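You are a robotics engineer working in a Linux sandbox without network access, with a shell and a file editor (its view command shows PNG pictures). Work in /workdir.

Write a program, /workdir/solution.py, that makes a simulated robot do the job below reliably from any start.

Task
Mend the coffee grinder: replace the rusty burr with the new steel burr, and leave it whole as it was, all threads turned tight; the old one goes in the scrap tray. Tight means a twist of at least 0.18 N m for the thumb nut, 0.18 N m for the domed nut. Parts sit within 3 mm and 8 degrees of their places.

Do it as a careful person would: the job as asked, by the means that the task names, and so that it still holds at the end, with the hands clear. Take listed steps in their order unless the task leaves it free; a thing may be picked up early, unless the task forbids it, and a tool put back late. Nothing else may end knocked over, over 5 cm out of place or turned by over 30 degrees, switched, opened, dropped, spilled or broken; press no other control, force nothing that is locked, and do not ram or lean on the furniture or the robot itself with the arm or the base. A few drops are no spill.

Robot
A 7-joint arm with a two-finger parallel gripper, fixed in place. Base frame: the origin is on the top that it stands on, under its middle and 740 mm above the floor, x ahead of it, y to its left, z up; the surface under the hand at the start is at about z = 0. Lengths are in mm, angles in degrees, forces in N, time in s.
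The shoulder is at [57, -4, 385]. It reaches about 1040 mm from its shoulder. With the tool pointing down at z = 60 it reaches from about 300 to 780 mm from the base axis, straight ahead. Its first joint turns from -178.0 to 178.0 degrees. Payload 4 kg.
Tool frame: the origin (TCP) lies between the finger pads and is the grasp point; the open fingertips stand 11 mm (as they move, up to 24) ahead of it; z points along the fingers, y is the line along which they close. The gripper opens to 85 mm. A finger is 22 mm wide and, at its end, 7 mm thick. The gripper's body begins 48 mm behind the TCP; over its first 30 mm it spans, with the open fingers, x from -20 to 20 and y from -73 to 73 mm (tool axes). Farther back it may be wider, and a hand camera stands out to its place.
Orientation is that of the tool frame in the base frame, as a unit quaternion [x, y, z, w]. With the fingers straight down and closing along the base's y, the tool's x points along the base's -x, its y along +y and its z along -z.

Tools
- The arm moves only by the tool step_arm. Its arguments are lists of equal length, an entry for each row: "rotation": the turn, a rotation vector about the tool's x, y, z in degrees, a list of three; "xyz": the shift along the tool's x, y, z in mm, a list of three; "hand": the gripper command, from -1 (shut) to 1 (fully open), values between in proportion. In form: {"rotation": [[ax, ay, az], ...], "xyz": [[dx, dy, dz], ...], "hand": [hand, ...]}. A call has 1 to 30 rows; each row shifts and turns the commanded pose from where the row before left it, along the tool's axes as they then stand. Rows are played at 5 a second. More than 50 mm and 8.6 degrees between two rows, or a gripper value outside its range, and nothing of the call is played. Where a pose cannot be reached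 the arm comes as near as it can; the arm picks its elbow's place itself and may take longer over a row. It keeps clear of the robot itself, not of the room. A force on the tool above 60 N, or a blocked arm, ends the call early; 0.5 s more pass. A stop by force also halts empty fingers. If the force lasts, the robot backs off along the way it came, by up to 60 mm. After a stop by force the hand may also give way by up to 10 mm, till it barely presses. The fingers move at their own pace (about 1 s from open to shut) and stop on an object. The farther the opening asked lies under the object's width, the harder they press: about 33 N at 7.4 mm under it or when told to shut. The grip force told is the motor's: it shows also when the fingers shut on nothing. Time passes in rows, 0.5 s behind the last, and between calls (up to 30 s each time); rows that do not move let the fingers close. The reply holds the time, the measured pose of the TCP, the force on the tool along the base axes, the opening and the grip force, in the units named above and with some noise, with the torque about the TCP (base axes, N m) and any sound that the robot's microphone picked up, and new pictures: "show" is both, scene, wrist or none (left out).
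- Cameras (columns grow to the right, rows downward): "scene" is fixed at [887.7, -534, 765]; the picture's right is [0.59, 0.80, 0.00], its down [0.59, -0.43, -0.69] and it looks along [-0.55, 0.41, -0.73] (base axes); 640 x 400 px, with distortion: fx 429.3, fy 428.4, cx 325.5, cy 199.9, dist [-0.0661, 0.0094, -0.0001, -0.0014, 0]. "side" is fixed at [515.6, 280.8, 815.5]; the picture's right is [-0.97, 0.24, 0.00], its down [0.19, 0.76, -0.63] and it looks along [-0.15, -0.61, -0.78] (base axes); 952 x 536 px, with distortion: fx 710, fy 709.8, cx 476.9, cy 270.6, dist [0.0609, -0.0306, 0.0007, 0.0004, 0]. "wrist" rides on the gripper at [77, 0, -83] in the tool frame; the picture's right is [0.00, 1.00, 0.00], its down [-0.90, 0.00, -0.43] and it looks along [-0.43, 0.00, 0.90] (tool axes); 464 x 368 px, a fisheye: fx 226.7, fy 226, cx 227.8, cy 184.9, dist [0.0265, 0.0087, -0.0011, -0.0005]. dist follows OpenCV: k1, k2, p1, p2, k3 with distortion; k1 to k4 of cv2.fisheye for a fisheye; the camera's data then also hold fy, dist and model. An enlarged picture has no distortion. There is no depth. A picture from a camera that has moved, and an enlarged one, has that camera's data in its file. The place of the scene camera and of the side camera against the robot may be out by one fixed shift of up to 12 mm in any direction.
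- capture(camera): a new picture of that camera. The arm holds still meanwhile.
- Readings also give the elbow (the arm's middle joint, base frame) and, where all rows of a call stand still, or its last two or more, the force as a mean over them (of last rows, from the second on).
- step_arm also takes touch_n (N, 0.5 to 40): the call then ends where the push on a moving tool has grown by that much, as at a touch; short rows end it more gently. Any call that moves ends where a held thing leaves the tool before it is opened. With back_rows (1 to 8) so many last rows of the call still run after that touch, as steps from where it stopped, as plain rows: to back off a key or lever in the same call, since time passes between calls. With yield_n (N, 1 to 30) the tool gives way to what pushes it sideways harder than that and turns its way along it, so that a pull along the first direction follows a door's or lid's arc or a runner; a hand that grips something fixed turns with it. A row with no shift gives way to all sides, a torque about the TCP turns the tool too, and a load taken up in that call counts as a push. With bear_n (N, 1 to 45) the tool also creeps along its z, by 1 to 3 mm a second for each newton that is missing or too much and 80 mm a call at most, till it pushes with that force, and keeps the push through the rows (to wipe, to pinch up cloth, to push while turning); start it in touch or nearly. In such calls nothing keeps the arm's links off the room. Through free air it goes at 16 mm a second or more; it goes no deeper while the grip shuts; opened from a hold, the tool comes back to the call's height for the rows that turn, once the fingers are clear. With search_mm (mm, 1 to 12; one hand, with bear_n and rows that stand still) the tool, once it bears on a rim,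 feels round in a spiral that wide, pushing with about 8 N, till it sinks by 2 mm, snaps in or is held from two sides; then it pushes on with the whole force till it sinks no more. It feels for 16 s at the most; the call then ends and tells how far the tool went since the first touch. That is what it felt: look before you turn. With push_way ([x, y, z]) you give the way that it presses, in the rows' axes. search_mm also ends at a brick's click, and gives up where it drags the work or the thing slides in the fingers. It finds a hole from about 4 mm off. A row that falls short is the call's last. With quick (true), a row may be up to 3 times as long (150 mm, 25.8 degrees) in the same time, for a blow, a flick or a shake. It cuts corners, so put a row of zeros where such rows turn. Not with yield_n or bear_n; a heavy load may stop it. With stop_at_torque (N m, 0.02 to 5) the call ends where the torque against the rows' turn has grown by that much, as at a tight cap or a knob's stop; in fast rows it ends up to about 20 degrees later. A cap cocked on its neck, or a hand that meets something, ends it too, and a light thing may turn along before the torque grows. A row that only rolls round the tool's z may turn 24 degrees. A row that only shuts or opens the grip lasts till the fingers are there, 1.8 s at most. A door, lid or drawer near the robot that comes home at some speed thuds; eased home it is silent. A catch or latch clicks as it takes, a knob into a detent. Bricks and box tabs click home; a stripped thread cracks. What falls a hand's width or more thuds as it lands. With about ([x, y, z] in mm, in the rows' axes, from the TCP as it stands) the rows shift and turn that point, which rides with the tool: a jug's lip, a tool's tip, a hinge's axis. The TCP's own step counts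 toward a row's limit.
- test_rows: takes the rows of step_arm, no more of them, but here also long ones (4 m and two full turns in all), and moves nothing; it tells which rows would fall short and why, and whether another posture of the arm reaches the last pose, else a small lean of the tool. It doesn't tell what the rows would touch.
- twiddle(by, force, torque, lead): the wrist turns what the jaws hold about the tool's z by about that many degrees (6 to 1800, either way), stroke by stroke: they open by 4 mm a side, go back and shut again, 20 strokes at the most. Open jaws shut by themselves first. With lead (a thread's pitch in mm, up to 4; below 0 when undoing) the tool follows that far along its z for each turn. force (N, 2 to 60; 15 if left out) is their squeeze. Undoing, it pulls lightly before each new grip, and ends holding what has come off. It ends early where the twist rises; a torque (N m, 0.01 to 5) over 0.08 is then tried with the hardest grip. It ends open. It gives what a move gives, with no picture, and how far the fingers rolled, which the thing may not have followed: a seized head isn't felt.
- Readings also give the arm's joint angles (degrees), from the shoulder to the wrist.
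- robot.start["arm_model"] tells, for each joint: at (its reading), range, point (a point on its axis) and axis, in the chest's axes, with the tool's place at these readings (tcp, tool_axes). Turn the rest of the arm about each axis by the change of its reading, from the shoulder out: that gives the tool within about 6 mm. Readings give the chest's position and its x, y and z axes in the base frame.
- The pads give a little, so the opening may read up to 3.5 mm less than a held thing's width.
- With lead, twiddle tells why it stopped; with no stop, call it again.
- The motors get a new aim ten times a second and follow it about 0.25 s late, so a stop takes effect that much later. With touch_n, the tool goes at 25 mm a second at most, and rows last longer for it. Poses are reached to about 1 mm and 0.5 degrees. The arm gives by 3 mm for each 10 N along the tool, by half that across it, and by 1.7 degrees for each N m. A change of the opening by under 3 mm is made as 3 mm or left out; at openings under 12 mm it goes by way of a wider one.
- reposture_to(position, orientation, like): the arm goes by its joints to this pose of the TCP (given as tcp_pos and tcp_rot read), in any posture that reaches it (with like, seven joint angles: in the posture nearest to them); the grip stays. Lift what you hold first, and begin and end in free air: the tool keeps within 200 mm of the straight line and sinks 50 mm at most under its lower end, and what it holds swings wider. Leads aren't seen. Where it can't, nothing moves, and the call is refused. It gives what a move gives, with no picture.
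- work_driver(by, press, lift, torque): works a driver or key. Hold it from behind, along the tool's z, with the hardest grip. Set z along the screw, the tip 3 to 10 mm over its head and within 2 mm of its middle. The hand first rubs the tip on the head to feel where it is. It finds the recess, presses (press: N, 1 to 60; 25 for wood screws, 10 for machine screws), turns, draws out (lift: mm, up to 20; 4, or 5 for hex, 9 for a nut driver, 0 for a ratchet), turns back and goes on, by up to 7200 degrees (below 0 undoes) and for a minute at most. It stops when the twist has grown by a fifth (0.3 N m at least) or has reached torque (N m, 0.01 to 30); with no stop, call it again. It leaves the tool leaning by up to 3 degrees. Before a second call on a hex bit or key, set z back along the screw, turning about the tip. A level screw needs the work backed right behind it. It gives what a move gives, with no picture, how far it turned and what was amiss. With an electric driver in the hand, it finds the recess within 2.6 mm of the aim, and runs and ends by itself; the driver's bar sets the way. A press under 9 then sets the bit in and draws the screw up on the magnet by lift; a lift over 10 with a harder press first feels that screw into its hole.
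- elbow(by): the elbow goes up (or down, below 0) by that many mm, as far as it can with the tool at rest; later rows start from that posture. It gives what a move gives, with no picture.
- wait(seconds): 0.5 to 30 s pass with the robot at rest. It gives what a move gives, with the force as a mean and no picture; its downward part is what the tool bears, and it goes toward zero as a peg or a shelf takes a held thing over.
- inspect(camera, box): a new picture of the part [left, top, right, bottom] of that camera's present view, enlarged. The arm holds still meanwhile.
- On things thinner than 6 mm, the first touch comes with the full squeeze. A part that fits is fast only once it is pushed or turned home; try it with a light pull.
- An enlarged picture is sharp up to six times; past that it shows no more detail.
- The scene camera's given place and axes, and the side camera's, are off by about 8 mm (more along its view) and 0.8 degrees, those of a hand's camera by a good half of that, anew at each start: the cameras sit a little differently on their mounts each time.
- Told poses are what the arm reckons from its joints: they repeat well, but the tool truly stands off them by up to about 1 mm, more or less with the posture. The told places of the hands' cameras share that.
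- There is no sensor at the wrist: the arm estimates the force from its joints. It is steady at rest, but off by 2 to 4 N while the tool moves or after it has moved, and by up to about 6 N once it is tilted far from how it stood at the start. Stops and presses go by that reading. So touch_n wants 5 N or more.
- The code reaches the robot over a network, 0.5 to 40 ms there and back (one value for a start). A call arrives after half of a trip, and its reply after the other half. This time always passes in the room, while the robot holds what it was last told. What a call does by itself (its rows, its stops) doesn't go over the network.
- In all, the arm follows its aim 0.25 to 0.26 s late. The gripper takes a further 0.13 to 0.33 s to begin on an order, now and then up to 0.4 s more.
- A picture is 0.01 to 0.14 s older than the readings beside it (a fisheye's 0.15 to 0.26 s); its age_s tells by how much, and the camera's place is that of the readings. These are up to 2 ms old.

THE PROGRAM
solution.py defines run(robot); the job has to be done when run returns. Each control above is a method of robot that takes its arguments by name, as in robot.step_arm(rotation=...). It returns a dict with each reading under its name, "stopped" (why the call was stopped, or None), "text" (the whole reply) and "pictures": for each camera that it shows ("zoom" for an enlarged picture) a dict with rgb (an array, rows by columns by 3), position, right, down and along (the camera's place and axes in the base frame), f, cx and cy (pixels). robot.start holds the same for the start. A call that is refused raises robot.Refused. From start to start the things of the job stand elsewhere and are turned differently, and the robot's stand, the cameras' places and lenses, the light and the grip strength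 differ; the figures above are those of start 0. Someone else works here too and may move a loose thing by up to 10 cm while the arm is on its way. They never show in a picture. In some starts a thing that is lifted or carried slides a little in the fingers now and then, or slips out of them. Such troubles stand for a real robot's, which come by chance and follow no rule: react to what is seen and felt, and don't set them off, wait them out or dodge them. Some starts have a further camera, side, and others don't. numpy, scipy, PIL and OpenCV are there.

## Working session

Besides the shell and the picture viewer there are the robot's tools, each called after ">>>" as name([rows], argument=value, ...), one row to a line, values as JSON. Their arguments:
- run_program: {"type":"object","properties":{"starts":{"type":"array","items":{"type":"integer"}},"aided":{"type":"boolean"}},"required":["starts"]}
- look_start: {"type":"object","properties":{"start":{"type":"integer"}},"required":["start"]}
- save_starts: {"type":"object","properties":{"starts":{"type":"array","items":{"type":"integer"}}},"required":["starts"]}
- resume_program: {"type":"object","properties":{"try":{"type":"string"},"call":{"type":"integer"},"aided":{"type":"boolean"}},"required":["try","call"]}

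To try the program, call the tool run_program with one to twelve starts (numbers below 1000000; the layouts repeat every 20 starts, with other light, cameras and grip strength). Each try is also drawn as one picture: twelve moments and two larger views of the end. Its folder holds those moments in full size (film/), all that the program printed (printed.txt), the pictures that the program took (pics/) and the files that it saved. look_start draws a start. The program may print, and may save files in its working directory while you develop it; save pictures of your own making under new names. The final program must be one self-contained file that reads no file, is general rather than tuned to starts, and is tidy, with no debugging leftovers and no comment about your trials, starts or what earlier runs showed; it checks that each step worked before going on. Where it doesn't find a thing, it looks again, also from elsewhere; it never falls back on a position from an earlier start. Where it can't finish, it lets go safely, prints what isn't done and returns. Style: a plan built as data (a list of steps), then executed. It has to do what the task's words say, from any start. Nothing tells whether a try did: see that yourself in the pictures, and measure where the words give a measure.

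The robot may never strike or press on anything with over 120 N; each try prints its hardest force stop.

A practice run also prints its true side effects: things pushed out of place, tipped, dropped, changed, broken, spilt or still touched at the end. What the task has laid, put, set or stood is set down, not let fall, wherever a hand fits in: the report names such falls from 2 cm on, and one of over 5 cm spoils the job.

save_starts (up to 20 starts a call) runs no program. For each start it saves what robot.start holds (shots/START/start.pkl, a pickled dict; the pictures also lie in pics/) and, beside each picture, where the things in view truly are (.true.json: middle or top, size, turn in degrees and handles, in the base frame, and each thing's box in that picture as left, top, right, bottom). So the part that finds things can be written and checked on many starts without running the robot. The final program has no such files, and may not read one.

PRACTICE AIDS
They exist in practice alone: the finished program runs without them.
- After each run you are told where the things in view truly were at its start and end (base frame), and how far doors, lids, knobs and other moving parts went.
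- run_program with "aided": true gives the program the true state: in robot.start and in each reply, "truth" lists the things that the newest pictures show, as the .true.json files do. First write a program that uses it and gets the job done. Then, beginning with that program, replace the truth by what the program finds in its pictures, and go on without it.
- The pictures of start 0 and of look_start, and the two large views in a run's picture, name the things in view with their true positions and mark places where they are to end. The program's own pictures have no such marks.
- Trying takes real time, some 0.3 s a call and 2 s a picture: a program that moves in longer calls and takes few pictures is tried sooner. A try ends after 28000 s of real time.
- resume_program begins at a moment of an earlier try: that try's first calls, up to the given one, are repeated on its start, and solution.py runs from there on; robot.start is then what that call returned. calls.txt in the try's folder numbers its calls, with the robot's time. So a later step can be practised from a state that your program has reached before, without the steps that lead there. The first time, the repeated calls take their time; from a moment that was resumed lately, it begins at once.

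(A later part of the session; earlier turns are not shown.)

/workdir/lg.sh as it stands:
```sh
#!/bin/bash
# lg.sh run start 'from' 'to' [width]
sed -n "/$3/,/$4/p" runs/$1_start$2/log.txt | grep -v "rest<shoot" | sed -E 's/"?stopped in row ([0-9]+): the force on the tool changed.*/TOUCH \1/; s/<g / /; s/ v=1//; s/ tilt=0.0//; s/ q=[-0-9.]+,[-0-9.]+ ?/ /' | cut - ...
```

```bash
cd /workdir && ls runs/012_start16 runs/012_start5 | head -40; for r in 010 011 012; do for s in 0 1 3 5 11 16; do echo "--- $r $s"; grep -E "^!!|heard" runs/${r}_start$s/log.txt | cut -c1-260 | head -8; done; done
```

```text
runs/012_start16:
calls.txt
film
film.png
fits.pkl
log.txt
pics
printed.txt
solution.py
states.pkl

runs/012_start5:
calls.txt
film
film.png
fits.pkl
log.txt
pics
printed.txt
solution.py
states.pkl
--- 010 0
--- 010 1
--- 010 3
--- 010 5
--- 010 11
--- 010 16
--- 011 0
!! Trouble('there is no free place for the domed nut') park < take_off < g
!! Trouble('there is no free place for the domed nut') park < take_off < g
!! Trouble('there is no free place for the domed nut') park < take_off < g
!! Trouble('there is no free place for the domed nut') park < take_off < g
--- 011 1
!! Trouble('there is no free place for the second thumb nut') park < take_off < g
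!! Trouble('there is no free place for the second thumb nut') park < take_off < g
!! Trouble('there is no free place for the second thumb nut') park < take_off < g
!! Trouble('there is no free place for the second thumb nut') park < take_off < g
--- 011 3
!! Trouble('there is no free place for the domed nut') park < take_off < g
!! Trouble('there is no free place for the domed nut') park < take_off < g
!! Trouble('there is no free place for the bridge') park < take_off < g
!! Trouble('there is no free place for the bridge') park < take_off < g
!! Trouble('there is no free place for the bridge') park < take_off < g
!! Trouble('there is no free place for the bridge') park < take_off < g
--- 011 5
!! Trouble('there is no free place for the second thumb nut') park < take_off < g
407 t=660.6 rest<shoot<felt_test wait {'seconds': 0.5} p=[595.7,296.4,207.9] h=0.2 l=[-0.0,0.2] F=[1.2,-1.4,0.0] T=-0.04 o=0.0 q=46.3,-5.5 ['heard: thud']
!! Trouble('the second thumb nut slipped out of the fingers') check_hold < call < rest < shoot < felt_test < park < take_off < g
!! Trouble('there is no free place for the bridge') park < take_off < g
!! Trouble('there is no free place for the bridge') park < take_off < g
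!! Trouble('there is no free place for the bridge') park < take_off < g
!! Trouble('there is no free place for the bridge') park < take_off < g
--- 011 11
!! Trouble('there is no free place for the bridge') park < take_off < g
!! Trouble('there is no free place for the bridge') park < take_off < g
!! Trouble('there is no free place for the bridge') park < take_off < g
!! Trouble('there is no free place for the bridge') park < take_off < g
--- 011 16
!! Trouble('there is no free place for the domed nut') park < take_off < g
!! Trouble('there is no free place for the domed nut') park < take_off < g
!! Trouble('there is no free place for the domed nut') park < take_off < g
!! Trouble('there is no free place for the domed nut') park < take_off < g
--- 012 0
!! Trouble('the grinder has moved') round_nut < screw_tight < put_on < g
!! Trouble('the first thumb nut does not come tight') screw_tight < put_on < g
!! Trouble('the first thumb nut does not come tight') screw_tight < put_on < g
!! Trouble('the first thumb nut does not come tight') screw_tight < put_on < g
--- 012 1
!! Trouble('the first thumb nut does not come tight') screw_tight < put_on < g
!! Trouble('the first thumb nut does not come tight') screw_tight < put_on < g
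!! Trouble('the first thumb nut does not come tight') screw_tight < put_on < g
!! Trouble('the first thumb nut does not come tight') screw_tight < put_on < g
--- 012 3
!! Trouble('the grinder has moved') round_nut < screw_tight < put_on < g
!! Trouble('the first thumb nut does not come tight') screw_tight < put_on < g
!! Trouble('the first thumb nut does not come tight') screw_tight < put_on < g
!! Trouble('the first thumb nut does not come tight') screw_tight < put_on < g
--- 012 5
!! Trouble('the bridge slipped out of the fingers') check_hold < call < rows < move < go < pick < put_on < g
!! Trouble('the grinder has moved') round_nut < screw_tight < put_on < g
!! Trouble('the first thumb nut does not come tight') screw_tight < put_on < g
!! Trouble('the first thumb nut does not come tight') screw_tight < put_on < g
!! Trouble('the first thumb nut does not come tight') screw_tight < put_on < g
--- 012 11
!! Trouble('the grinder has moved') round_nut < screw_tight < put_on < g
!! Trouble('the first thumb nut does not come tight') screw_tight < put_on < g
!! Trouble('the first thumb nut does not come tight') screw_tight < put_on < g
!! Trouble('the first thumb nut does not come tight') screw_tight < put_on < g
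--- 012 16
!! Trouble('the bridge slipped out of the fingers') check_hold < call < rows < move < go < rise < travel < slide_on < put_on < g
575 t=767.1 go<travel<slide_on n=4  p=[485.0,-95.4,207.6] h=-13.2 l=[-0.7,0.3] F=[-0.1,-0.7,1.3] T=-0.08 o=0.0 q=2.6,0.2 ['heard: thud','stopped in row 4: the held thing left the tool; the commanded pose is now the measured one']
!! Trouble('the first thumb nut slipped out of the fingers') check_hold < call < rows < move < go < travel < slide_on < put_on < g
!! Trouble("the hand can't get at the first thumb nut") choose_grip < pick < put_on < g
!! Trouble("the hand can't get at the first thumb nut") choose_grip < pick < put_on < g
!! Trouble("the hand can't get at the first thumb nut") choose_grip < pick < put_on < g
```

```bash
cd /workdir && for s in 0 1 3 5 11 16; do echo "--- $s"; grep -E "^==|hold=" runs/012_start$s/log.txt | sed -E 's/.*see_held<([a-z_]+).* (q=[0-9.]+) .*(hold=.*)/   \1 \2 \3/' | awk '/^==/{printf "\n%s %s %s:",$2,$3,$4; next}{printf " %s", $3}'; echo; done
```

```text
--- 0

survey call 0:
take_off domed nut: hold=[0.32,0.1,26.04]
take_off crank call: hold=[-0.34,0.08,27.22]
take_off first thumb: hold=[-0.27,0.03,26.98]
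take_off second thumb: hold=[-0.28,0.06,25.82]
take_off bridge call: hold=[-0.01,0.03,26.57]
scrap rusty burr: hold=[-0.24,-0.08,50.23]
put_on new burr: hold=[-0.41,-0.24,50.64] hold=[-0.69,-0.28,50.84] hold=[-0.83,0.01,50.75]
put_on bridge call: hold=[-0.56,-0.17,25.47] hold=[-0.73,-0.29,25.46] hold=[-0.43,-0.22,25.44]
put_on first thumb: hold=[0.19,-0.07,26.44] hold=[0.15,0.02,25.68] hold=[0.07,-0.06,25.78]
put_on first thumb:
put_on first thumb:
put_on first thumb:
--- 1

survey call 0:
take_off domed nut: hold=[-0.57,-0.12,25.91]
take_off crank call: hold=[0.14,-0.25,38.57]
take_off first thumb: hold=[-0.3,-0.1,25.79]
take_off second thumb: hold=[0.01,-0.46,29.06]
take_off bridge call: hold=[-1.03,-0.34,31.03]
scrap rusty burr: hold=[-0.14,0.04,50.69]
put_on new burr: hold=[-2.41,-0.1,51.35] hold=[-2.68,-0.15,50.99] hold=[-1.92,-0.39,50.73]
put_on bridge call: hold=[-0.21,-0.3,26.72] hold=[-0.38,-0.08,26.38] hold=[-0.34,-0.2,26.1]
put_on first thumb: hold=[0.21,-0.13,26.15] hold=[0.17,-0.46,26.29] hold=[0.19,-0.47,26.33]
put_on first thumb:
put_on first thumb:
put_on first thumb:
--- 3

survey call 0:
take_off domed nut: hold=[-0.35,0.11,26.91]
take_off crank call: hold=[-0.79,0.22,27.48]
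take_off first thumb: hold=[-0.05,0.53,27.59]
take_off second thumb: hold=[-0.27,0.32,25.89]
take_off bridge call: hold=[0.27,0.45,25.98]
scrap rusty burr: hold=[-0.18,0.53,50.32]
put_on new burr: hold=[0.6,0.22,50.65] hold=[0.78,0.26,50.76] hold=[0.45,0.42,50.48]
put_on bridge call: hold=[0.53,0.46,25.79] hold=[0.61,0.5,26.13] hold=[0.31,0.41,25.28]
put_on first thumb: hold=[-0.16,0.35,26.98] hold=[-0.17,0.35,26.89] hold=[-0.19,0.17,27.49]
put_on first thumb:
put_on first thumb:
put_on first thumb:
--- 5

survey call 0:
take_off domed nut: hold=[0.38,0.14,25.44]
take_off crank call: hold=[-0.12,-0.06,26.45]
take_off first thumb: hold=[0.45,-0.02,27.02]
take_off second thumb: hold=[0.15,-0.38,26.78]
take_off bridge call: hold=[-0.43,-0.07,27.04]
scrap rusty burr: hold=[-0.14,0.1,50.16]
put_on new burr: hold=[0.56,-0.3,49.65] hold=[0.68,-0.27,49.62] hold=[0.42,-0.28,49.31]
put_on bridge call:
put_on bridge call: hold=[0.16,-0.04,26.32] hold=[0.18,-0.28,26.08] hold=[0.01,-0.02,26.24]
put_on first thumb: hold=[-0.48,-0.04,25.82] hold=[-0.47,0.05,25.81] hold=[-0.48,-0.02,25.02]
put_on first thumb:
put_on first thumb:
put_on first thumb:
--- 11

survey call 0:
take_off domed nut: hold=[-0.16,0.31,24.71]
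take_off crank call: hold=[-0.48,0.22,26.76]
take_off first thumb: hold=[-0.41,0.4,25.91]
take_off second thumb: hold=[0.06,0.33,26.87]
take_off bridge call: hold=[0.49,0.26,26.48]
scrap rusty burr: hold=[-1.01,0.33,50.63]
put_on new burr: hold=[-0.32,0.51,49.92] hold=[-0.45,0.56,49.89] hold=[-0.71,0.49,50.02]
put_on bridge call: hold=[-0.34,0.44,25.78] hold=[-0.18,0.03,25.61] hold=[-0.36,0.15,25.24]
put_on first thumb: hold=[-0.12,0.39,26.32] hold=[-0.22,0.47,26.43] hold=[-0.24,0.35,26.16]
put_on first thumb:
put_on first thumb:
put_on first thumb:
--- 16

survey call 0:
take_off domed nut: hold=[-0.43,-0.06,27.69]
take_off crank call: hold=[-0.57,-0.12,26.67]
take_off first thumb: hold=[-0.04,0.42,26.45]
take_off second thumb: hold=[-0.01,0.15,25.56]
take_off bridge call: hold=[-0.22,0.26,26.34]
scrap rusty burr: hold=[-0.2,0.21,50.03]
put_on new burr: hold=[-2.01,0.29,53.08] hold=[-2.14,-0.01,53.15] hold=[-2.58,0.33,53.2] hold=[-2.34,0.52,52.81] hold=[-2.48,0.27,53.15] hold=[-2.87,0.56,52.92]
put_on bridge call:
put_on bridge call: hold=[-0.16,-0.11,25.86] hold=[0.04,0.15,25.85] hold=[0.07,0.08,25.69]
put_on first thumb:
put_on first thumb:
put_on first thumb:
put_on first thumb:
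```

```bash
cd /workdir && for s in 5 16; do echo "--- $s"; grep -B7 -A14 "slipped out" runs/012_start$s/log.txt | grep -v "rest<shoot" | cut -c1-240; done; cat runs/012_start16/printed.txt
```

```text
--- 5
499 t=711.8 go<pick<put_on n=1  p=[554.8,338.3,55.4] h=75.8 l=[-0.0,-0.2] F=[0.5,-1.7,0.2] T=-0.03 o=38.4 q=11.3,50.6 
500 t=713.4 reach_down<pick<put_on n=5 {'touch_n': 9} p=[554.5,338.2,33.8] h=75.3 l=[-0.0,-0.0] F=[-0.2,-0.8,-0.7] T=0.19 o=38.4 q=11.0,50.2 
   fit#163 see<pick<put_on bridge v=1 q=0.76 x=[-0.24,-0.29,-0.01,0.02] at=[554.8,337.92,9.12] yaw=75.6 tilt=0.0 
   fit#164 see<pick<put_on bridge v=3 q=0.86 x=[0.2,0.18,0.04,-0.05] at=[554.68,338.16,9.16] yaw=75.6 tilt=0.0 
503 t=716.1 grip<close_on<pick n=2  p=[554.4,338.5,34.0] h=75.3 l=[-0.0,-0.0] F=[-1.0,-0.3,-0.7] T=0.17 o=22.1 q=11.0,50.2 
504 t=717.4 go<pick<put_on n=3  p=[554.7,338.5,53.9] h=75.3 l=[-0.0,-0.0] F=[0.5,-0.1,-0.3] T=0.0 o=0.0 q=11.1,49.9 ['stopped in row 3: the held thing left the tool; the commanded pose is now the measured one']
!! Trouble('the bridge slipped out of the fingers') check_hold < call < rows < move < go < pick < put_on < g
505 t=719.0 grip<recover n=2  p=[554.7,338.5,53.9] h=75.3 l=[-0.0,-0.0] F=[0.5,0.0,-0.3] T=-0.01 o=37.9 q=11.1,49.9 
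506 t=720.9 go<rise<recover n=7  p=[554.7,338.4,204.2] h=75.3 l=[-0.2,0.0] F=[0.9,-0.1,-1.4] T=-0.08 o=37.9 q=11.8,47.5 
== put_on bridge call 506
507 t=723.4 go<travel<pick n=10  p=[554.3,339.3,203.8] h=-0.2 l=[0.3,-0.1] F=[0.1,-0.9,0.9] T=-0.14 o=37.9 q=30.9,-17.4 
508 t=724.3 grip<pick<put_on n=2  p=[554.4,338.9,203.7] h=-0.0 l=[0.3,-0.1] F=[0.1,-0.9,0.9] T=-0.14 o=37.9 q=30.8,-17.3 
   fit#165 see<pick<put_on bridge v=1 q=0.18 x=[0.47,0.11,0.17,-0.36] at=[555.11,338.36,9.17] yaw=-0.4 tilt=0.0 
511 t=726.9 go<travel<look_down_on n=5  p=[521.7,315.7,290.0] h=34.4 l=[-0.1,0.1] F=[0.9,-1.5,0.0] T=0.0 o=37.9 q=23.9,11.5 
   fit#166 examine<scan<find bridge v=1 q=0.34 x=[-1.2,-0.03,1.52,0.18] at=[469.44,266.22,11.14] yaw=0.2 tilt=0.0 
   fit#167 examine<scan<find bridge v=1 q=0.34 x=[-1.0,0.05,1.88,-0.23,-1.09,0.5] at=[469.64,266.3,11.51] yaw=0.5 tilt=1.1 
   fit#168 examine<scan<find bridge v=1 q=0.29 x=[-1.28,-1.41,-1.18,0.4] at=[452.54,614.24,8.44] yaw=132.4 tilt=0.0 
   fit#169 examine<scan<find bridge v=1 q=0.32 x=[-1.13,-1.27,-0.94,-0.17,-1.3,0.52] at=[452.33,614.26,8.69] yaw=132.5 tilt=1.3 
   fit#170 examine<scan<find bridge v=1 q=0.27 x=[-3.54,-1.76,-1.33,1.45] at=[391.09,600.49,8.3] yaw=1.4 tilt=0.0 
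--- 16
516 t=709.0 go<settle<pick n=1  p=[533.4,-251.7,34.7] h=-0.7 l=[-0.1,-0.2] F=[-0.6,0.1,1.0] T=-0.09 o=38.5 q=-0.6,26.8 
517 t=709.7 go<settle<pick n=1  p=[534.4,-250.6,35.6] h=-0.7 l=[-0.1,-0.2] F=[0.1,0.2,2.1] T=-0.1 o=38.5 q=-0.6,26.7 
518 t=710.4 go<settle<pick n=1  p=[534.5,-251.1,34.8] h=-0.7 l=[-0.1,0.5] F=[-0.1,-0.3,1.1] T=-0.08 o=38.5 q=-0.3,26.5 
519 t=711.1 go<settle<pick n=1  p=[534.1,-251.1,34.7] h=-0.2 l=[0.3,-0.0] F=[0.0,0.4,0.9] T=-0.03 o=38.5 q=-1.0,27.4 
520 t=712.6 grip<close_on<pick n=2  p=[534.0,-251.1,34.8] h=-0.2 l=[0.3,-0.0] F=[0.1,0.6,1.8] T=-0.03 o=22.0 q=-0.9,27.3 
521 t=713.8 go<pick<put_on n=3  p=[534.1,-251.2,55.8] h=-0.2 l=[0.3,-0.0] F=[-0.6,-0.2,-1.3] T=-0.06 o=22.0 q=-1.0,27.3 
522 t=714.9 go<rise<travel n=7  p=[534.5,-251.7,140.8] h=-0.2 l=[0.2,-0.2] F=[-1.1,-1.0,1.2] T=-0.07 o=0.0 q=-1.3,27.3 ['stopped in row 4: the held thing left the tool; the commanded pose is now the measured one']
!! Trouble('the bridge slipped out of the fingers') check_hold < call < rows < move < go < rise < travel < slide_on < put_on < g
523 t=716.6 grip<recover n=2  p=[534.3,-251.6,140.7] h=-0.2 l=[0.3,-0.1] F=[-0.8,-1.3,0.6] T=-0.06 o=38.1 q=-1.3,27.3 
524 t=717.9 go<rise<recover n=3  p=[535.1,-251.9,205.0] h=-0.2 l=[0.3,-0.1] F=[-0.7,-1.5,-0.1] T=0.01 o=38.1 q=-1.4,27.4 
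== put_on bridge call 524
525 t=718.7 go<travel<pick n=1  p=[534.5,-251.4,203.2] h=-0.2 l=[-0.2,-0.1] F=[-0.7,-2.3,0.3] T=0.02 o=38.1 q=-1.2,27.0 
526 t=719.6 grip<pick<put_on n=2  p=[534.5,-251.6,203.5] h=-0.2 l=[-0.2,-0.1] F=[-0.7,-2.1,0.3] T=0.03 o=38.1 q=-1.2,27.0 
   fit#158 see<pick<put_on bridge v=1 q=0.96 x=[-1.08,-0.83,0.61,0.39] at=[533.73,-252.43,9.61] yaw=0.4 tilt=0.0 
   fit#159 see<pick<put_on bridge v=1 q=0.96 x=[0.01,-0.0,0.06,-0.0] at=[533.75,-252.43,9.67] yaw=0.4 tilt=0.0 
529 t=721.9 go<pick<put_on n=3  p=[534.2,-252.4,80.0] h=0.3 l=[-0.1,0.2] F=[-0.8,-0.9,1.6] T=-0.06 o=38.1 q=-1.0,27.3 
   fit#160 see<pick<put_on bridge v=1 q=0.96 x=[0.14,0.04,-0.29,0.01] at=[533.88,-252.39,9.37] yaw=0.4 tilt=0.0 
   fit#161 see<pick<put_on bridge v=2 q=0.95 x=[-0.15,-0.0,-0.02,0.0] at=[533.74,-252.4,9.36] yaw=0.4 tilt=0.0 
532 t=723.8 go<pick<put_on n=1  p=[534.0,-251.8,55.3] h=0.7 l=[0.1,0.0] F=[0.1,-1.1,0.7] T=-0.04 o=38.1 q=-1.1,27.7 
533 t=725.3 reach_down<pick<put_on n=5 {'touch_n': 9} p=[533.3,-252.5,35.2] h=0.3 l=[0.1,0.0] F=[0.5,-0.3,0.5] T=0.0 o=38.1 q=-1.1,27.6 
--
   fit#174 see<pick<put_on thumb_nut v=1 q=0.77 x=[-1.21,-0.29,-1.1] at=[399.27,-242.28,8.26] yaw=-58.4 tilt=0.0 
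   fit#175 see<pick<put_on thumb_nut v=3 q=0.85 x=[1.23,0.28,1.25] at=[400.15,-243.19,9.51] yaw=-58.4 tilt=0.0 
572 t=762.8 grip<close_on<pick n=2  p=[400.2,-243.5,35.0] h=-43.3 l=[0.1,-0.0] F=[-0.5,0.0,1.3] T=-0.02 o=24.9 q=4.3,3.9 
573 t=763.9 go<pick<put_on n=3  p=[399.4,-243.1,55.1] h=-43.3 l=[0.1,-0.0] F=[-1.4,-1.2,-0.1] T=-0.12 o=24.9 q=5.0,3.6 
574 t=765.8 go<rise<travel n=7  p=[399.4,-243.0,208.2] h=-43.3 l=[0.1,-0.0] F=[-1.0,-0.4,0.6] T=0.09 o=24.9 q=10.4,-0.2 
575 t=767.1 go<travel<slide_on n=4  p=[485.0,-95.4,207.6] h=-13.2 l=[-0.7,0.3] F=[-0.1,-0.7,1.3] T=-0.08 o=0.0 q=2.6,0.2 ['heard: thud','stopped in row 4: the held thing left the tool; the commanded pose is now the measured one']
!! Trouble('the first thumb nut slipped out of the fingers') check_hold < call < rows < move < go < travel < slide_on < put_on < g
576 t=768.6 grip<recover n=2  p=[485.1,-95.5,207.5] h=-13.2 l=[-0.6,0.2] F=[-0.6,0.0,1.2] T=-0.04 o=38.1 q=2.6,0.3 
== put_on first thumb nut call 576
!! Trouble("the hand can't get at the first thumb nut") choose_grip < pick < put_on < g
577 t=770.3 grip<recover n=2  p=[485.1,-95.5,207.5] h=-13.2 l=[-0.6,0.2] F=[-0.6,-0.1,1.2] T=-0.05 o=38.1 q=2.6,0.3 
== put_on first thumb nut call 577
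!! Trouble("the hand can't get at the first thumb nut") choose_grip < pick < put_on < g
578 t=772.1 grip<recover n=2  p=[485.1,-95.5,207.5] h=-13.2 l=[-0.5,0.3] F=[-0.5,-0.1,1.3] T=-0.03 o=38.1 q=2.6,0.3 
== put_on first thumb nut call 578
!! Trouble("the hand can't get at the first thumb nut") choose_grip < pick < put_on < g
put_on bridge: the bridge slipped out of the fingers
put_on first thumb nut: the first thumb nut slipped out of the fingers
put_on first thumb nut: the hand can't get at the first thumb nut
put_on first thumb nut: the hand can't get at the first thumb nut
put_on first thumb nut: the hand can't get at the first thumb nut
[578, 175] 772.1
```

```bash
cd /workdir && for s in 0 1 3 5 11 16; do echo "--- $s"; sed -n '/== take_off domed/,/== put_on first/p' runs/012_start$s/log.txt | grep -E "^==|see_grinder" | sed -E 's/.*at=\[([^]]*)\] yaw=([-0-9.]+).*/\2/' | awk '/^==/{printf "\n%s %s %s:",$2,$3,$4; next}{printf " %s", $1}'; echo; done; ./lg.sh 012 0 "== take_off domed" "== take_off crank" 190 | head -60
```

```text
--- 0

take_off domed nut: 36 0.2 39 0.1 43 0.1 50 0.1 57 0.1 64 0.1 72 0.1 79 0.2 86 0.1 97 0.2 104 0.2 115 0.2
take_off crank call: 137 0.2 140 0.2 143 0.3
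take_off first thumb: 169 0.2 172 0.2 176 0.2 183 0.0 190 -0.0 200 -0.1 207 -0.1 215 -0.5 224 -0.8 231 -0.9 239 -0.9 247 -1.1
take_off second thumb: 275 -1.1 278 -1.1 282 -1.0 290 -1.1 300 -0.6 310 -0.6 317 -0.4 325 -0.2 333 0.1 341 0.3 349 0.4 356 0.4
take_off bridge call: 382 0.5 385 0.5 388 0.5
scrap rusty burr: 416 0.5 419 0.5 422 0.5
put_on new burr: 456 0.5 0.5 0.5
put_on bridge call: 494 1.0 0.5 0.5
put_on first thumb:
--- 1

take_off domed nut: 36 135.0 39 135.0 43 135.0 50 135.0 61 135.0 68 135.0 75 135.0 82 135.0 92 135.0 99 135.0 108 135.0 116 135.0
take_off crank call: 140 135.1 143 135.1 146 135.2
take_off first thumb: 168 135.1 171 135.1 175 135.2 183 135.2 190 135.2 198 135.2 207 135.2 214 135.2 221 135.3 228 135.3 236 135.3 243 135.3
take_off second thumb: 266 135.1 269 135.0 273 135.0 280 135.0 287 134.9 297 134.9 304 134.9 312 134.8 319 134.8 327 134.8 334 134.8 342 134.8
take_off bridge call: 367 135.0 370 135.0 373 135.0
scrap rusty burr: 399 135.0 402 135.1 405 135.2
put_on new burr: 441 135.0 135.0 135.0
put_on bridge call: 479 135.0 135.0 135.0
put_on first thumb:
--- 3

take_off domed nut: 40 90.0 43 90.0 47 90.0 54 90.0 66 90.0 78 90.0 86 90.0 94 90.1 106 90.0 113 90.0 121 90.1 131 90.0
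take_off crank call: 154 90.0 157 90.0 160 90.0
take_off first thumb: 181 90.0 184 90.0 188 90.0 195 90.0 205 90.0 214 90.0 221 90.0 233 90.1 242 90.1 250 90.3 259 90.4 266 90.4
take_off second thumb: 289 90.3 292 90.3 296 90.3 305 90.1 313 90.0 322 89.8 334 89.5 342 89.2 349 89.1 360 89.0 369 88.8 378 88.8
take_off bridge call: 401 88.8 404 88.8 407 88.8
scrap rusty burr: 427 88.8 430 88.8 433 88.8
put_on new burr: 473 88.8 88.8 88.8
put_on bridge call: 541 88.8 88.8 88.8
put_on first thumb:
--- 5

take_off domed nut: 40 90.1 43 90.1 47 90.2 54 90.2 66 90.2 75 90.2 83 90.2 94 90.2 101 90.2 109 90.2 116 90.2 125 90.2
take_off crank call: 152 90.2 155 90.2 158 90.2
take_off first thumb: 178 90.2 181 90.2 185 90.2 192 90.2 199 90.2 206 90.2 214 90.2 221 90.3 231 90.2 238 90.2 246 90.2 257 90.2
take_off second thumb: 285 90.3 288 90.3 292 90.2 299 90.4 306 90.5 314 90.6 321 90.6 329 90.7 336 90.7 343 90.7 355 90.7 365 90.7
take_off bridge call: 393 90.7 396 90.7 399 90.7
scrap rusty burr: 424 90.6 427 90.6 430 90.6
put_on new burr: 470 90.6 90.6 90.6
put_on bridge call:
put_on bridge call: 563 90.7 90.7 90.7
put_on first thumb:
--- 11

take_off domed nut: 48 90.0 51 90.0 55 90.0 62 90.0 71 90.0 80 90.0 87 90.0 94 90.0 102 90.0 112 90.0 121 90.0 130 90.0
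take_off crank call: 153 90.0 156 90.1 159 90.1
take_off first thumb: 185 90.1 188 90.1 192 90.0 199 90.2 208 90.2 215 90.2 222 90.3 229 90.3 239 90.4 246 90.6 256 90.6 264 90.8
take_off second thumb: 289 90.8 292 90.8 296 90.7 303 90.7 310 90.3 318 90.6 325 90.5 333 90.3 341 90.2 348 90.2 355 90.2 363 90.2
take_off bridge call: 389 90.2 392 90.2 395 90.2
scrap rusty burr: 420 90.2 423 90.2 426 90.1
put_on new burr: 465 90.2 90.2 90.2
put_on bridge call: 504 90.3 90.2 90.2
put_on first thumb:
--- 16

take_off domed nut: 52 0.1 55 0.0 59 -0.0 71 0.0 80 -0.0 90 -0.0 97 -0.0 104 -0.0 113 -0.0 123 0.0 130 0.0 139 0.0
take_off crank call: 161 0.1 164 0.1 167 0.1
take_off first thumb: 192 0.1 195 0.1 199 0.1 206 0.2 214 0.3 223 0.3 230 0.3 238 0.9 247 1.6 255 1.6 262 1.6 270 1.6
take_off second thumb: 294 1.5 297 1.5 301 1.5 308 0.7 316 0.1 324 0.3 335 0.2 343 0.3 351 -0.1 361 -0.6 369 -0.6 378 -0.7
take_off bridge call: 402 -0.6 405 -0.6 408 -0.6
scrap rusty burr: 431 -0.6 434 -0.6 437 -0.6
put_on new burr: 472 -0.6 -0.6 -0.6 -0.6 -0.6
put_on bridge call:
put_on bridge call: 540 -0.6 -0.6 -0.6
put_on first thumb:
== take_off domed nut call 32
33 t=41.3 go<travel<reach_mounted n=30  p=[480.0,-192.0,215.7] h=-159.3 l=[0.2,-0.2] F=[0.2,1.4,1.4] T=-0.01 o=85.2 
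34 t=42.3 go<travel<reach_mounted n=2  p=[479.7,-193.7,211.9] h=-175.0 l=[0.3,0.1] F=[-0.2,2.1,-0.6] T=0.01 o=85.2 
35 t=44.0 grip<reach_mounted<unscrew n=2  p=[479.8,-193.8,212.0] h=-174.8 l=[0.3,0.1] F=[-0.2,2.1,-0.7] T=0.01 o=37.6 
   fit#20 see_grinder<locate_grinder<reach_mounted grinder q=1.00 x=[-0.28,-0.18,-0.33,-0.08] at=[479.41,-194.23,-0.47] yaw=0.2 
38 t=45.8 go<reach_mounted<unscrew n=1  p=[479.3,-193.6,207.7] h=-174.8 l=[-0.3,0.1] F=[0.9,0.0,1.2] T=0.12 o=37.6 
   fit#21 see_grinder<reach_mounted<unscrew grinder q=0.99 x=[-0.21,-0.18,-0.04,-0.02] at=[479.2,-194.41,-0.52] yaw=0.1 
41 t=48.8 reach_down<reach_mounted<unscrew n=7 {'touch_n': 9} p=[479.0,-194.3,174.7] h=-175.0 l=[0.1,-0.2] F=[1.6,1.2,1.1] T=0.04 o=37.6 
42 t=49.7 grip<round_nut<unscrew n=2  p=[479.3,-194.3,175.4] h=-175.0 l=[0.1,-0.3] F=[1.7,1.2,1.1] T=0.03 o=37.6 
   fit#22 see_grinder<round_nut<unscrew grinder q=1.00 x=[-0.08,0.06,0.12,-0.01] at=[479.12,-194.35,-0.4] yaw=0.1 
   fit#23 see_mounted<round_nut<unscrew domed_nut q=0.47 x=[-0.0,-0.05,0.15] at=[479.12,-194.4,149.76] yaw=0.1 
46 t=52.4 grip<unscrew<lift_off n=2  p=[479.3,-194.2,175.3] h=-175.0 l=[0.1,-0.3] F=[1.5,1.4,1.4] T=0.03 o=25.2 
47 t=57.2 roll<unscrew<lift_off n=13  p=[479.4,-193.8,176.2] h=125.6 l=[0.0,-0.2] F=[-0.2,6.2,-1.4] T=0.05 o=25.2 
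48 t=59.6 grip<round_nut<unscrew n=2  p=[479.4,-193.8,176.1] h=125.9 l=[0.0,-0.2] F=[-0.3,1.7,0.5] T=0.04 o=37.9 
49 t=64.2 roll<round_nut<unscrew n=13  p=[479.3,-194.3,176.6] h=-175.2 l=[0.0,-0.1] F=[-0.8,1.5,0.1] T=-0.12 o=37.9 
   fit#24 see_grinder<round_nut<unscrew grinder q=1.00 x=[0.47,-0.31,-0.11,-0.03] at=[479.59,-194.66,-0.51] yaw=0.1 
   fit#25 see_mounted<round_nut<unscrew domed_nut q=0.46 x=[-0.01,-0.01,0.67] at=[479.57,-194.66,150.31] yaw=0.1 
53 t=66.8 grip<unscrew<lift_off n=2  p=[479.4,-194.2,176.9] h=-175.1 l=[-0.0,0.0] F=[0.0,1.2,-0.3] T=-0.12 o=25.6 
54 t=71.2 roll<unscrew<lift_off n=13  p=[479.3,-193.9,178.4] h=125.2 l=[-0.0,-0.3] F=[2.7,5.3,-1.1] T=-0.07 o=25.6 
55 t=73.0 grip<round_nut<unscrew n=2  p=[479.3,-193.9,178.4] h=125.1 l=[-0.0,-0.3] F=[0.7,1.9,-0.8] T=0.03 o=38.4 
56 t=77.5 roll<round_nut<unscrew n=13  p=[479.8,-194.0,178.3] h=-175.3 l=[-0.1,-0.3] F=[0.6,1.4,-0.8] T=-0.01 o=38.4 
   fit#26 see_grinder<round_nut<unscrew grinder q=1.00 x=[-0.18,-0.05,0.09,0.0] at=[479.4,-194.71,-0.43] yaw=0.1 
   fit#27 see_mounted<round_nut<unscrew domed_nut q=0.40 x=[0.0,-0.08,1.03] at=[479.41,-194.79,151.42] yaw=0.1 
60 t=80.1 grip<unscrew<lift_off n=2  p=[479.2,-194.4,178.2] h=-175.0 l=[0.0,-0.2] F=[1.2,0.8,0.0] T=-0.01 o=25.9 
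61 t=84.7 roll<unscrew<lift_off n=13  p=[479.4,-193.9,178.9] h=125.2 l=[-0.1,-0.1] F=[2.1,5.1,-0.7] T=-0.02 o=25.9 
62 t=86.8 grip<round_nut<unscrew n=2  p=[479.4,-194.0,178.9] h=125.5 l=[-0.1,-0.1] F=[1.7,1.3,-0.1] T=-0.06 o=37.9 
63 t=91.5 roll<round_nut<unscrew n=13  p=[479.5,-195.0,179.8] h=-175.2 l=[-0.2,-0.0] F=[-0.3,1.5,0.6] T=0.02 o=37.9 
   fit#28 see_grinder<round_nut<unscrew grinder q=1.00 x=[-0.08,0.24,0.1,0.03] at=[479.32,-194.47,-0.32] yaw=0.1 
   fit#29 see_mounted<round_nut<unscrew domed_nut q=0.40 x=[-0.01,-0.02,0.64] at=[479.31,-194.49,152.16] yaw=0.1 
67 t=93.3 go<settle<round_nut n=1  p=[478.9,-194.6,178.4] h=-175.0 l=[-0.2,-0.0] F=[0.8,0.6,0.3] T=0.05 o=37.9 
68 t=94.9 grip<unscrew<lift_off n=2  p=[479.4,-194.5,178.6] h=-175.1 l=[0.2,-0.3] F=[0.1,0.3,-1.0] T=0.04 o=25.2 
69 t=99.3 roll<unscrew<lift_off n=13  p=[479.3,-194.1,179.3] h=125.5 l=[0.1,-0.1] F=[2.1,4.7,-0.6] T=0.08 o=24.8 
70 t=100.7 grip<round_nut<unscrew n=2  p=[479.6,-194.9,179.7] h=125.0 l=[0.0,-0.2] F=[2.5,0.4,0.2] T=0.0 o=37.9 
71 t=105.2 roll<round_nut<unscrew n=13  p=[479.7,-194.1,179.4] h=-174.8 l=[0.0,-0.2] F=[0.8,1.8,-0.5] T=0.01 o=37.9 
   fit#30 see_grinder<round_nut<unscrew grinder q=1.00 x=[0.12,-0.07,-0.1,0.0] at=[479.44,-194.55,-0.42] yaw=0.1 
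   fit#31 see_mounted<round_nut<unscrew domed_nut q=0.41 x=[-0.01,0.06,0.94] at=[479.43,-194.48,153.0] yaw=0.1 
75 t=107.7 grip<unscrew<lift_off n=2  p=[479.3,-194.5,179.4] h=-174.8 l=[0.1,-0.2] F=[0.6,1.5,-0.4] T=0.08 o=25.6 
76 t=112.1 roll<unscrew<lift_off n=13  p=[479.4,-194.1,181.1] h=125.3 l=[0.1,-0.1] F=[0.9,4.1,-0.2] T=0.05 o=25.6 
77 t=113.4 grip<round_nut<unscrew n=2  p=[479.5,-194.6,181.4] h=124.8 l=[0.2,0.0] F=[1.4,0.2,-0.4] T=0.03 o=38.4 
78 t=118.0 roll<round_nut<unscrew n=13  p=[479.3,-194.6,181.4] h=-175.0 l=[0.2,0.0] F=[0.2,1.0,0.0] T=-0.06 o=38.4 
   fit#32 see_grinder<round_nut<unscrew grinder q=1.00 x=[-0.18,0.07,0.01,0.03] at=[479.25,-194.47,-0.41] yaw=0.2 
   fit#33 see_mounted<round_nut<unscrew domed_nut q=0.42 x=[-0.0,-0.04,0.89] at=[479.25,-194.51,153.91] yaw=0.2 
82 t=120.7 grip<unscrew<lift_off n=2  p=[479.4,-194.5,181.3] h=-174.8 l=[0.3,0.1] F=[-0.2,1.2,-0.3] T=-0.02 o=25.9 
83 t=125.2 roll<unscrew<lift_off n=13  p=[479.5,-194.1,182.6] h=125.4 l=[0.1,-0.1] F=[1.5,1.8,-1.1] T=0.03 o=25.9 
84 t=126.5 grip<round_nut<unscrew n=2  p=[479.1,-195.1,182.3] h=125.4 l=[0.1,-0.1] F=[0.4,-0.5,-1.0] T=-0.02 o=37.9 
85 t=131.1 roll<round_nut<unscrew n=13  p=[480.0,-194.4,182.3] h=-175.1 l=[-0.1,-0.3] F=[1.1,0.2,1.1] T=-0.02 o=37.9 
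   fit#34 see_grinder<round_nut<unscrew grinder q=1.00 x=[0.01,-0.15,-0.07,-0.02] at=[479.26,-194.62,-0.48] yaw=0.1 
   fit#35 see_mounted<round_nut<unscrew domed_nut q=0.42 x=[-0.01,0.01,0.79] at=[479.25,-194.61,154.63] yaw=0.1 
89 t=132.9 go<settle<round_nut n=1  p=[478.2,-194.6,181.4] h=-175.0 l=[0.3,0.2] F=[0.9,0.0,1.3] T=0.07 o=37.9 
90 t=133.7 go<settle<round_nut n=1  p=[479.9,-194.9,180.1] h=-175.0 l=[0.0,-0.2] F=[-0.3,0.6,0.6] T=-0.03 o=37.9 
91 t=134.4 go<settle<round_nut n=1  p=[478.8,-194.0,181.3] h=-175.0 l=[0.0,-0.2] F=[0.4,0.5,0.9] T=0.03 o=37.9 
92 t=135.1 go<settle<round_nut n=1  p=[479.7,-194.6,181.4] h=-175.0 l=[-0.0,0.5] F=[0.9,0.2,1.0] T=0.03 o=37.9 
93 t=136.4 grip<unscrew<lift_off n=2  p=[479.6,-194.7,181.4] h=-175.0 l=[-0.0,0.5] F=[0.7,-0.2,1.2] T=-0.01 o=24.8 
94 t=140.8 roll<unscrew<lift_off n=13  p=[479.5,-194.2,182.6] h=125.7 l=[-0.1,0.1] F=[0.3,4.5,-0.7] T=-0.01 o=24.8 
95 t=143.0 grip<round_nut<unscrew n=2  p=[479.5,-194.2,182.6] h=125.7 l=[-0.1,0.1] F=[1.0,1.2,-0.5] T=-0.1 o=37.9 
96 t=147.5 roll<round_nut<unscrew n=13  p=[480.0,-194.5,182.6] h=-175.1 l=[-0.2,0.3] F=[1.0,0.7,-0.2] T=-0.05 o=37.9 
   fit#36 see_grinder<round_nut<unscrew grinder q=1.00 x=[0.19,-0.07,-0.01,0.02] at=[479.46,-194.69,-0.49] yaw=0.2 
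   fit#37 see_mounted<round_nut<unscrew domed_nut q=0.46 x=[-0.01,0.01,0.87] at=[479.44,-194.68,155.5] yaw=0.2 
100 t=150.1 grip<unscrew<lift_off n=2  p=[479.7,-194.5,182.4] h=-175.2 l=[-0.0,0.3] F=[1.7,2.1,1.1] T=0.0 o=25.6 
101 t=154.6 roll<unscrew<lift_off n=13  p=[479.5,-194.8,183.6] h=125.0 l=[0.0,0.0] F=[-0.5,2.3,0.0] T=0.13 o=25.6 
```

```bash
cd /workdir && for s in 1 5 16; do echo "--- $s"; grep -E "^==|hold=" runs/011_start$s/log.txt | sed -E 's/.*see_held<([a-z_]+).* (q=[0-9.]+) .*(hold=.*)/   \1 \2 \3/' | awk '/^==/{printf "\n%s %s %s:",$2,$3,$4; next}{printf " %s", $3}'; echo; done; grep -B22 "slipped out" runs/011_start5/log.txt | cut -c1-200; ./lg.sh 012 1 "== take_off crank" "== take_off first" 200; ls -t /tmp/bash_jobs* | head -2; cat runs/012_start16/calls.txt | tail -5
```

```text
--- 1

survey call 0:
take_off domed nut: hold=[0.11,0.03,26.38]
take_off crank call: hold=[-0.79,0.16,27.31]
take_off first thumb: hold=[-0.02,0.0,27.01]
take_off second thumb:
take_off second thumb:
take_off second thumb:
take_off second thumb:
--- 5

survey call 0:
take_off domed nut: hold=[0.38,0.26,26.2]
take_off crank call: hold=[-0.36,0.05,34.71]
take_off first thumb: hold=[-0.04,-0.11,25.71]
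take_off second thumb:
take_off second thumb:
take_off second thumb:
take_off bridge call:
take_off bridge call:
take_off bridge call:
take_off bridge call:
--- 16

survey call 0:
take_off domed nut:
take_off domed nut:
take_off domed nut:
take_off domed nut:
379 t=589.7 go<travel<park n=12  p=[445.6,475.4,281.0] h=90.8 l=[-0.1,0.2] F=[-0.3,-1.9,-0.7] T=0.05 o=25.9 q=27.2,51.8 
380 t=590.7 rest<shoot<felt_test wait {'seconds': 0.5} p=[445.4,475.4,279.8] h=90.8 l=[-0.1,0.2] F=[-0.6,-1.2,0.2] T=0.08 o=25.9 q=27.2,51.8 
382 t=596.8 go<travel<park n=12  p=[595.7,311.2,208.2] h=0.0 l=[-0.0,-0.1] F=[-0.6,-1.0,0.1] T=-0.06 o=25.9 q=44.6,-8.2 
383 t=597.8 rest<shoot<felt_test wait {'seconds': 0.5} p=[595.7,311.0,208.2] h=0.2 l=[-0.1,-0.1] F=[-0.2,-1.2,0.0] T=0.01 o=25.9 q=44.6,-8.1 
385 t=606.0 go<travel<park n=24  p=[445.6,476.3,280.9] h=-169.1 l=[-0.0,0.0] F=[0.5,-0.3,-0.1] T=-0.04 o=25.9 q=4.2,141.9 
386 t=607.0 rest<shoot<felt_test wait {'seconds': 0.5} p=[446.0,476.2,280.4] h=-168.7 l=[-0.0,0.1] F=[0.7,-0.1,0.6] T=-0.11 o=25.9 q=4.1,142.3 
388 t=615.6 go<travel<park n=24  p=[595.9,296.2,207.5] h=0.1 l=[0.1,0.2] F=[0.9,-0.6,0.7] T=-0.02 o=25.9 q=45.9,-5.6 
389 t=616.6 rest<shoot<felt_test wait {'seconds': 0.5} p=[595.9,296.2,207.7] h=0.2 l=[-0.0,0.1] F=[1.0,-0.3,0.4] T=0.01 o=25.9 q=46.0,-5.6 
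391 t=621.3 go<travel<park n=6  p=[446.3,476.0,281.2] h=-8.9 l=[-0.1,0.0] F=[0.5,-1.7,1.3] T=0.04 o=25.9 q=49.2,-39.0 
!! Trouble('there is no free place for the second thumb nut') park < take_off < g
== take_off second thumb nut call 391
392 t=622.3 rest<shoot<felt_test wait {'seconds': 0.5} p=[446.2,476.1,280.4] h=-8.9 l=[-0.1,0.1] F=[0.5,-1.1,1.0] T=-0.05 o=25.9 q=49.1,-38.8 
394 t=627.2 go<travel<park n=6  p=[596.1,296.2,207.7] h=-0.1 l=[0.1,0.7] F=[0.9,-0.4,0.6] T=-0.02 o=25.9 q=45.5,-6.1 
395 t=628.2 rest<shoot<felt_test wait {'seconds': 0.5} p=[596.1,296.1,207.5] h=-0.1 l=[0.0,0.6] F=[0.4,0.2,0.3] T=-0.03 o=25.9 q=45.6,-6.2 
397 t=634.1 go<travel<park n=12  p=[445.0,476.4,279.1] h=91.2 l=[-0.2,0.1] F=[2.1,-2.3,-0.5] T=-0.06 o=25.9 q=29.0,52.9 
398 t=635.1 rest<shoot<felt_test wait {'seconds': 0.5} p=[445.3,476.0,278.5] h=91.1 l=[-0.1,0.2] F=[1.7,-1.9,-0.2] T=-0.01 o=25.9 q=29.0,52.9 
400 t=641.2 go<travel<park n=12  p=[595.1,311.3,208.4] h=0.2 l=[0.1,0.2] F=[0.4,0.2,-1.2] T=0.04 o=24.7 q=46.0,-7.3 
401 t=642.2 rest<shoot<felt_test wait {'seconds': 0.5} p=[595.4,310.8,208.4] h=0.3 l=[-0.0,0.1] F=[0.9,-0.2,-0.4] T=0.08 o=24.7 q=46.0,-7.3 
403 t=650.3 go<travel<park n=24  p=[446.7,476.0,280.5] h=-169.4 l=[-0.1,-0.1] F=[0.4,-0.3,-0.5] T=-0.11 o=24.7 q=6.1,142.4 
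404 t=651.3 rest<shoot<felt_test wait {'seconds': 0.5} p=[446.7,475.9,280.3] h=-169.4 l=[-0.2,-0.1] F=[0.5,-0.7,-0.3] T=-0.12 o=24.7 q=6.1,142.4 
406 t=659.6 go<travel<park n=24  p=[595.8,296.5,209.1] h=0.2 l=[-0.0,0.2] F=[1.6,-1.3,1.0] T=0.08 o=21.6 q=46.3,-5.5 
407 t=660.6 rest<shoot<felt_test wait {'seconds': 0.5} p=[595.7,296.4,207.9] h=0.2 l=[-0.0,0.2] F=[1.2,-1.4,0.0] T=-0.04 o=0.0 q=46.3,-5.5 ['heard: thud']
!! Trouble('the second thumb nut slipped out of the fingers') check_hold < call < rest < shoot < felt_test < park < take_off < g
== take_off crank call 136
137 t=206.0 go<rise<travel n=6  p=[621.9,-152.8,212.9] h=-135.1 l=[0.1,0.4] F=[-2.9,-1.0,-0.9] T=-0.06 o=38.4 
138 t=211.1 go<travel<reach_mounted n=23  p=[682.3,-53.8,212.3] h=45.2 l=[-0.4,-0.0] F=[-1.7,0.5,0.5] T=0.04 o=38.4 
139 t=212.0 grip<reach_mounted<lift_off n=2  p=[682.3,-53.7,212.3] h=45.0 l=[-0.4,-0.0] F=[-1.8,0.4,0.5] T=0.04 o=38.4 
   fit#45 see_grinder<locate_grinder<reach_mounted grinder q=0.99 x=[1.08,0.26,0.06,0.09] at=[681.78,-52.71,-0.25] yaw=135.1 
142 t=213.9 go<reach_mounted<lift_off n=1  p=[681.8,-52.6,183.0] h=44.9 l=[-0.0,0.1] F=[-2.0,1.1,-0.1] T=0.0 o=38.4 
   fit#46 see_grinder<reach_mounted<lift_off grinder q=0.92 x=[0.12,-0.08,0.1,0.02] at=[681.75,-52.57,-0.15] yaw=135.1 
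145 t=216.9 reach_down<reach_mounted<lift_off n=7 {'touch_n': 9} p=[682.0,-52.6,151.6] h=45.5 l=[-0.0,0.1] F=[-2.1,-0.2,-0.6] T=0.0 o=38.4 
   fit#47 see_grinder<lift_off<take_off grinder q=0.94 x=[-0.01,0.15,0.3,0.02] at=[681.65,-52.69,0.16] yaw=135.2 
148 t=218.7 go<settle<lift_off n=1  p=[682.3,-52.7,151.7] h=44.9 l=[0.3,-0.2] F=[-2.3,-0.4,-0.8] T=-0.01 o=38.4 
149 t=219.4 go<settle<lift_off n=1  p=[681.4,-52.9,152.9] h=45.0 l=[0.3,-0.1] F=[-2.2,-0.6,-0.8] T=-0.07 o=38.4 
150 t=221.1 grip<close_on<lift_off n=2  p=[681.5,-52.8,152.9] h=45.1 l=[-0.2,0.2] F=[-1.6,-0.5,-1.2] T=-0.12 o=22.0 
151 t=224.0 lift_off<take_off n=12 {'touch_n': 12} p=[682.1,-52.8,197.4] h=45.1 l=[-0.2,0.2] F=[-1.5,-1.5,-3.1] T=-0.2 o=22.0 
152 t=224.7 go<rise<park n=1  p=[681.6,-52.7,209.2] h=45.1 l=[0.1,0.0] F=[-1.5,-0.9,-1.2] T=-0.07 o=22.0 
153 t=228.5 go<travel<park n=12  p=[516.8,-47.8,212.7] h=-45.0 l=[11.4,11.6] F=[-0.1,0.0,-2.2] T=-0.07 o=22.0 
156 t=230.7 go<set_down<park n=3  p=[517.2,-48.1,83.1] h=-44.9 l=[11.5,11.5] F=[-1.2,0.3,-1.1] T=-0.04 o=22.0 
   fit#48 see_held<set_down<park crank q=0.90 x=[-0.22,0.25,-10.83,6.13,0.39] at=[509.5,-40.63,46.45] yaw=-44.5 tilt=22.2 hold=[0.14,-0.25,38.57]
159 t=232.7 go<set_down<park n=2  p=[515.9,-47.9,60.9] h=-44.9 l=[7.3,7.0] F=[-2.8,-0.4,-0.5] T=-0.05 o=22.0 
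160 t=235.4 set_down<park<take_off n=17 {'touch_n': 6} p=[516.2,-48.2,50.1] h=-44.9 l=[7.2,7.1] F=[-3.3,-1.1,1.1] T=0.02 o=22.0 [TOUCH 11
161 t=236.7 grip<let_go<set_down n=2  p=[516.2,-48.2,50.1] h=-44.9 l=[7.2,7.1] F=[-2.9,-0.9,0.9] T=0.01 o=38.0 
162 t=238.0 go<set_down<park n=4  p=[521.9,-54.2,94.2] h=-44.9 l=[7.2,7.1] F=[-2.0,0.3,-1.4] T=-0.08 o=38.0 
   fit#49 see<set_down<park crank q=0.99 x=[-0.13,-0.46,-0.69,-0.68,0.67,-0.13] at=[511.18,-43.44,11.56] yaw=-45.0 tilt=16.7 
   fit#50 see<set_down<park crank q=0.98 x=[-0.01,-0.02,-0.03,-0.06,0.02,-0.02] at=[511.16,-43.43,11.54] yaw=-45.0 tilt=16.7 
== take_off first thumb nut call 164
623acb171162
574 765.8 s step_arm
575 767.1 s step_arm
576 768.6 s step_arm
577 770.3 s step_arm
578 772.1 s step_arm
```

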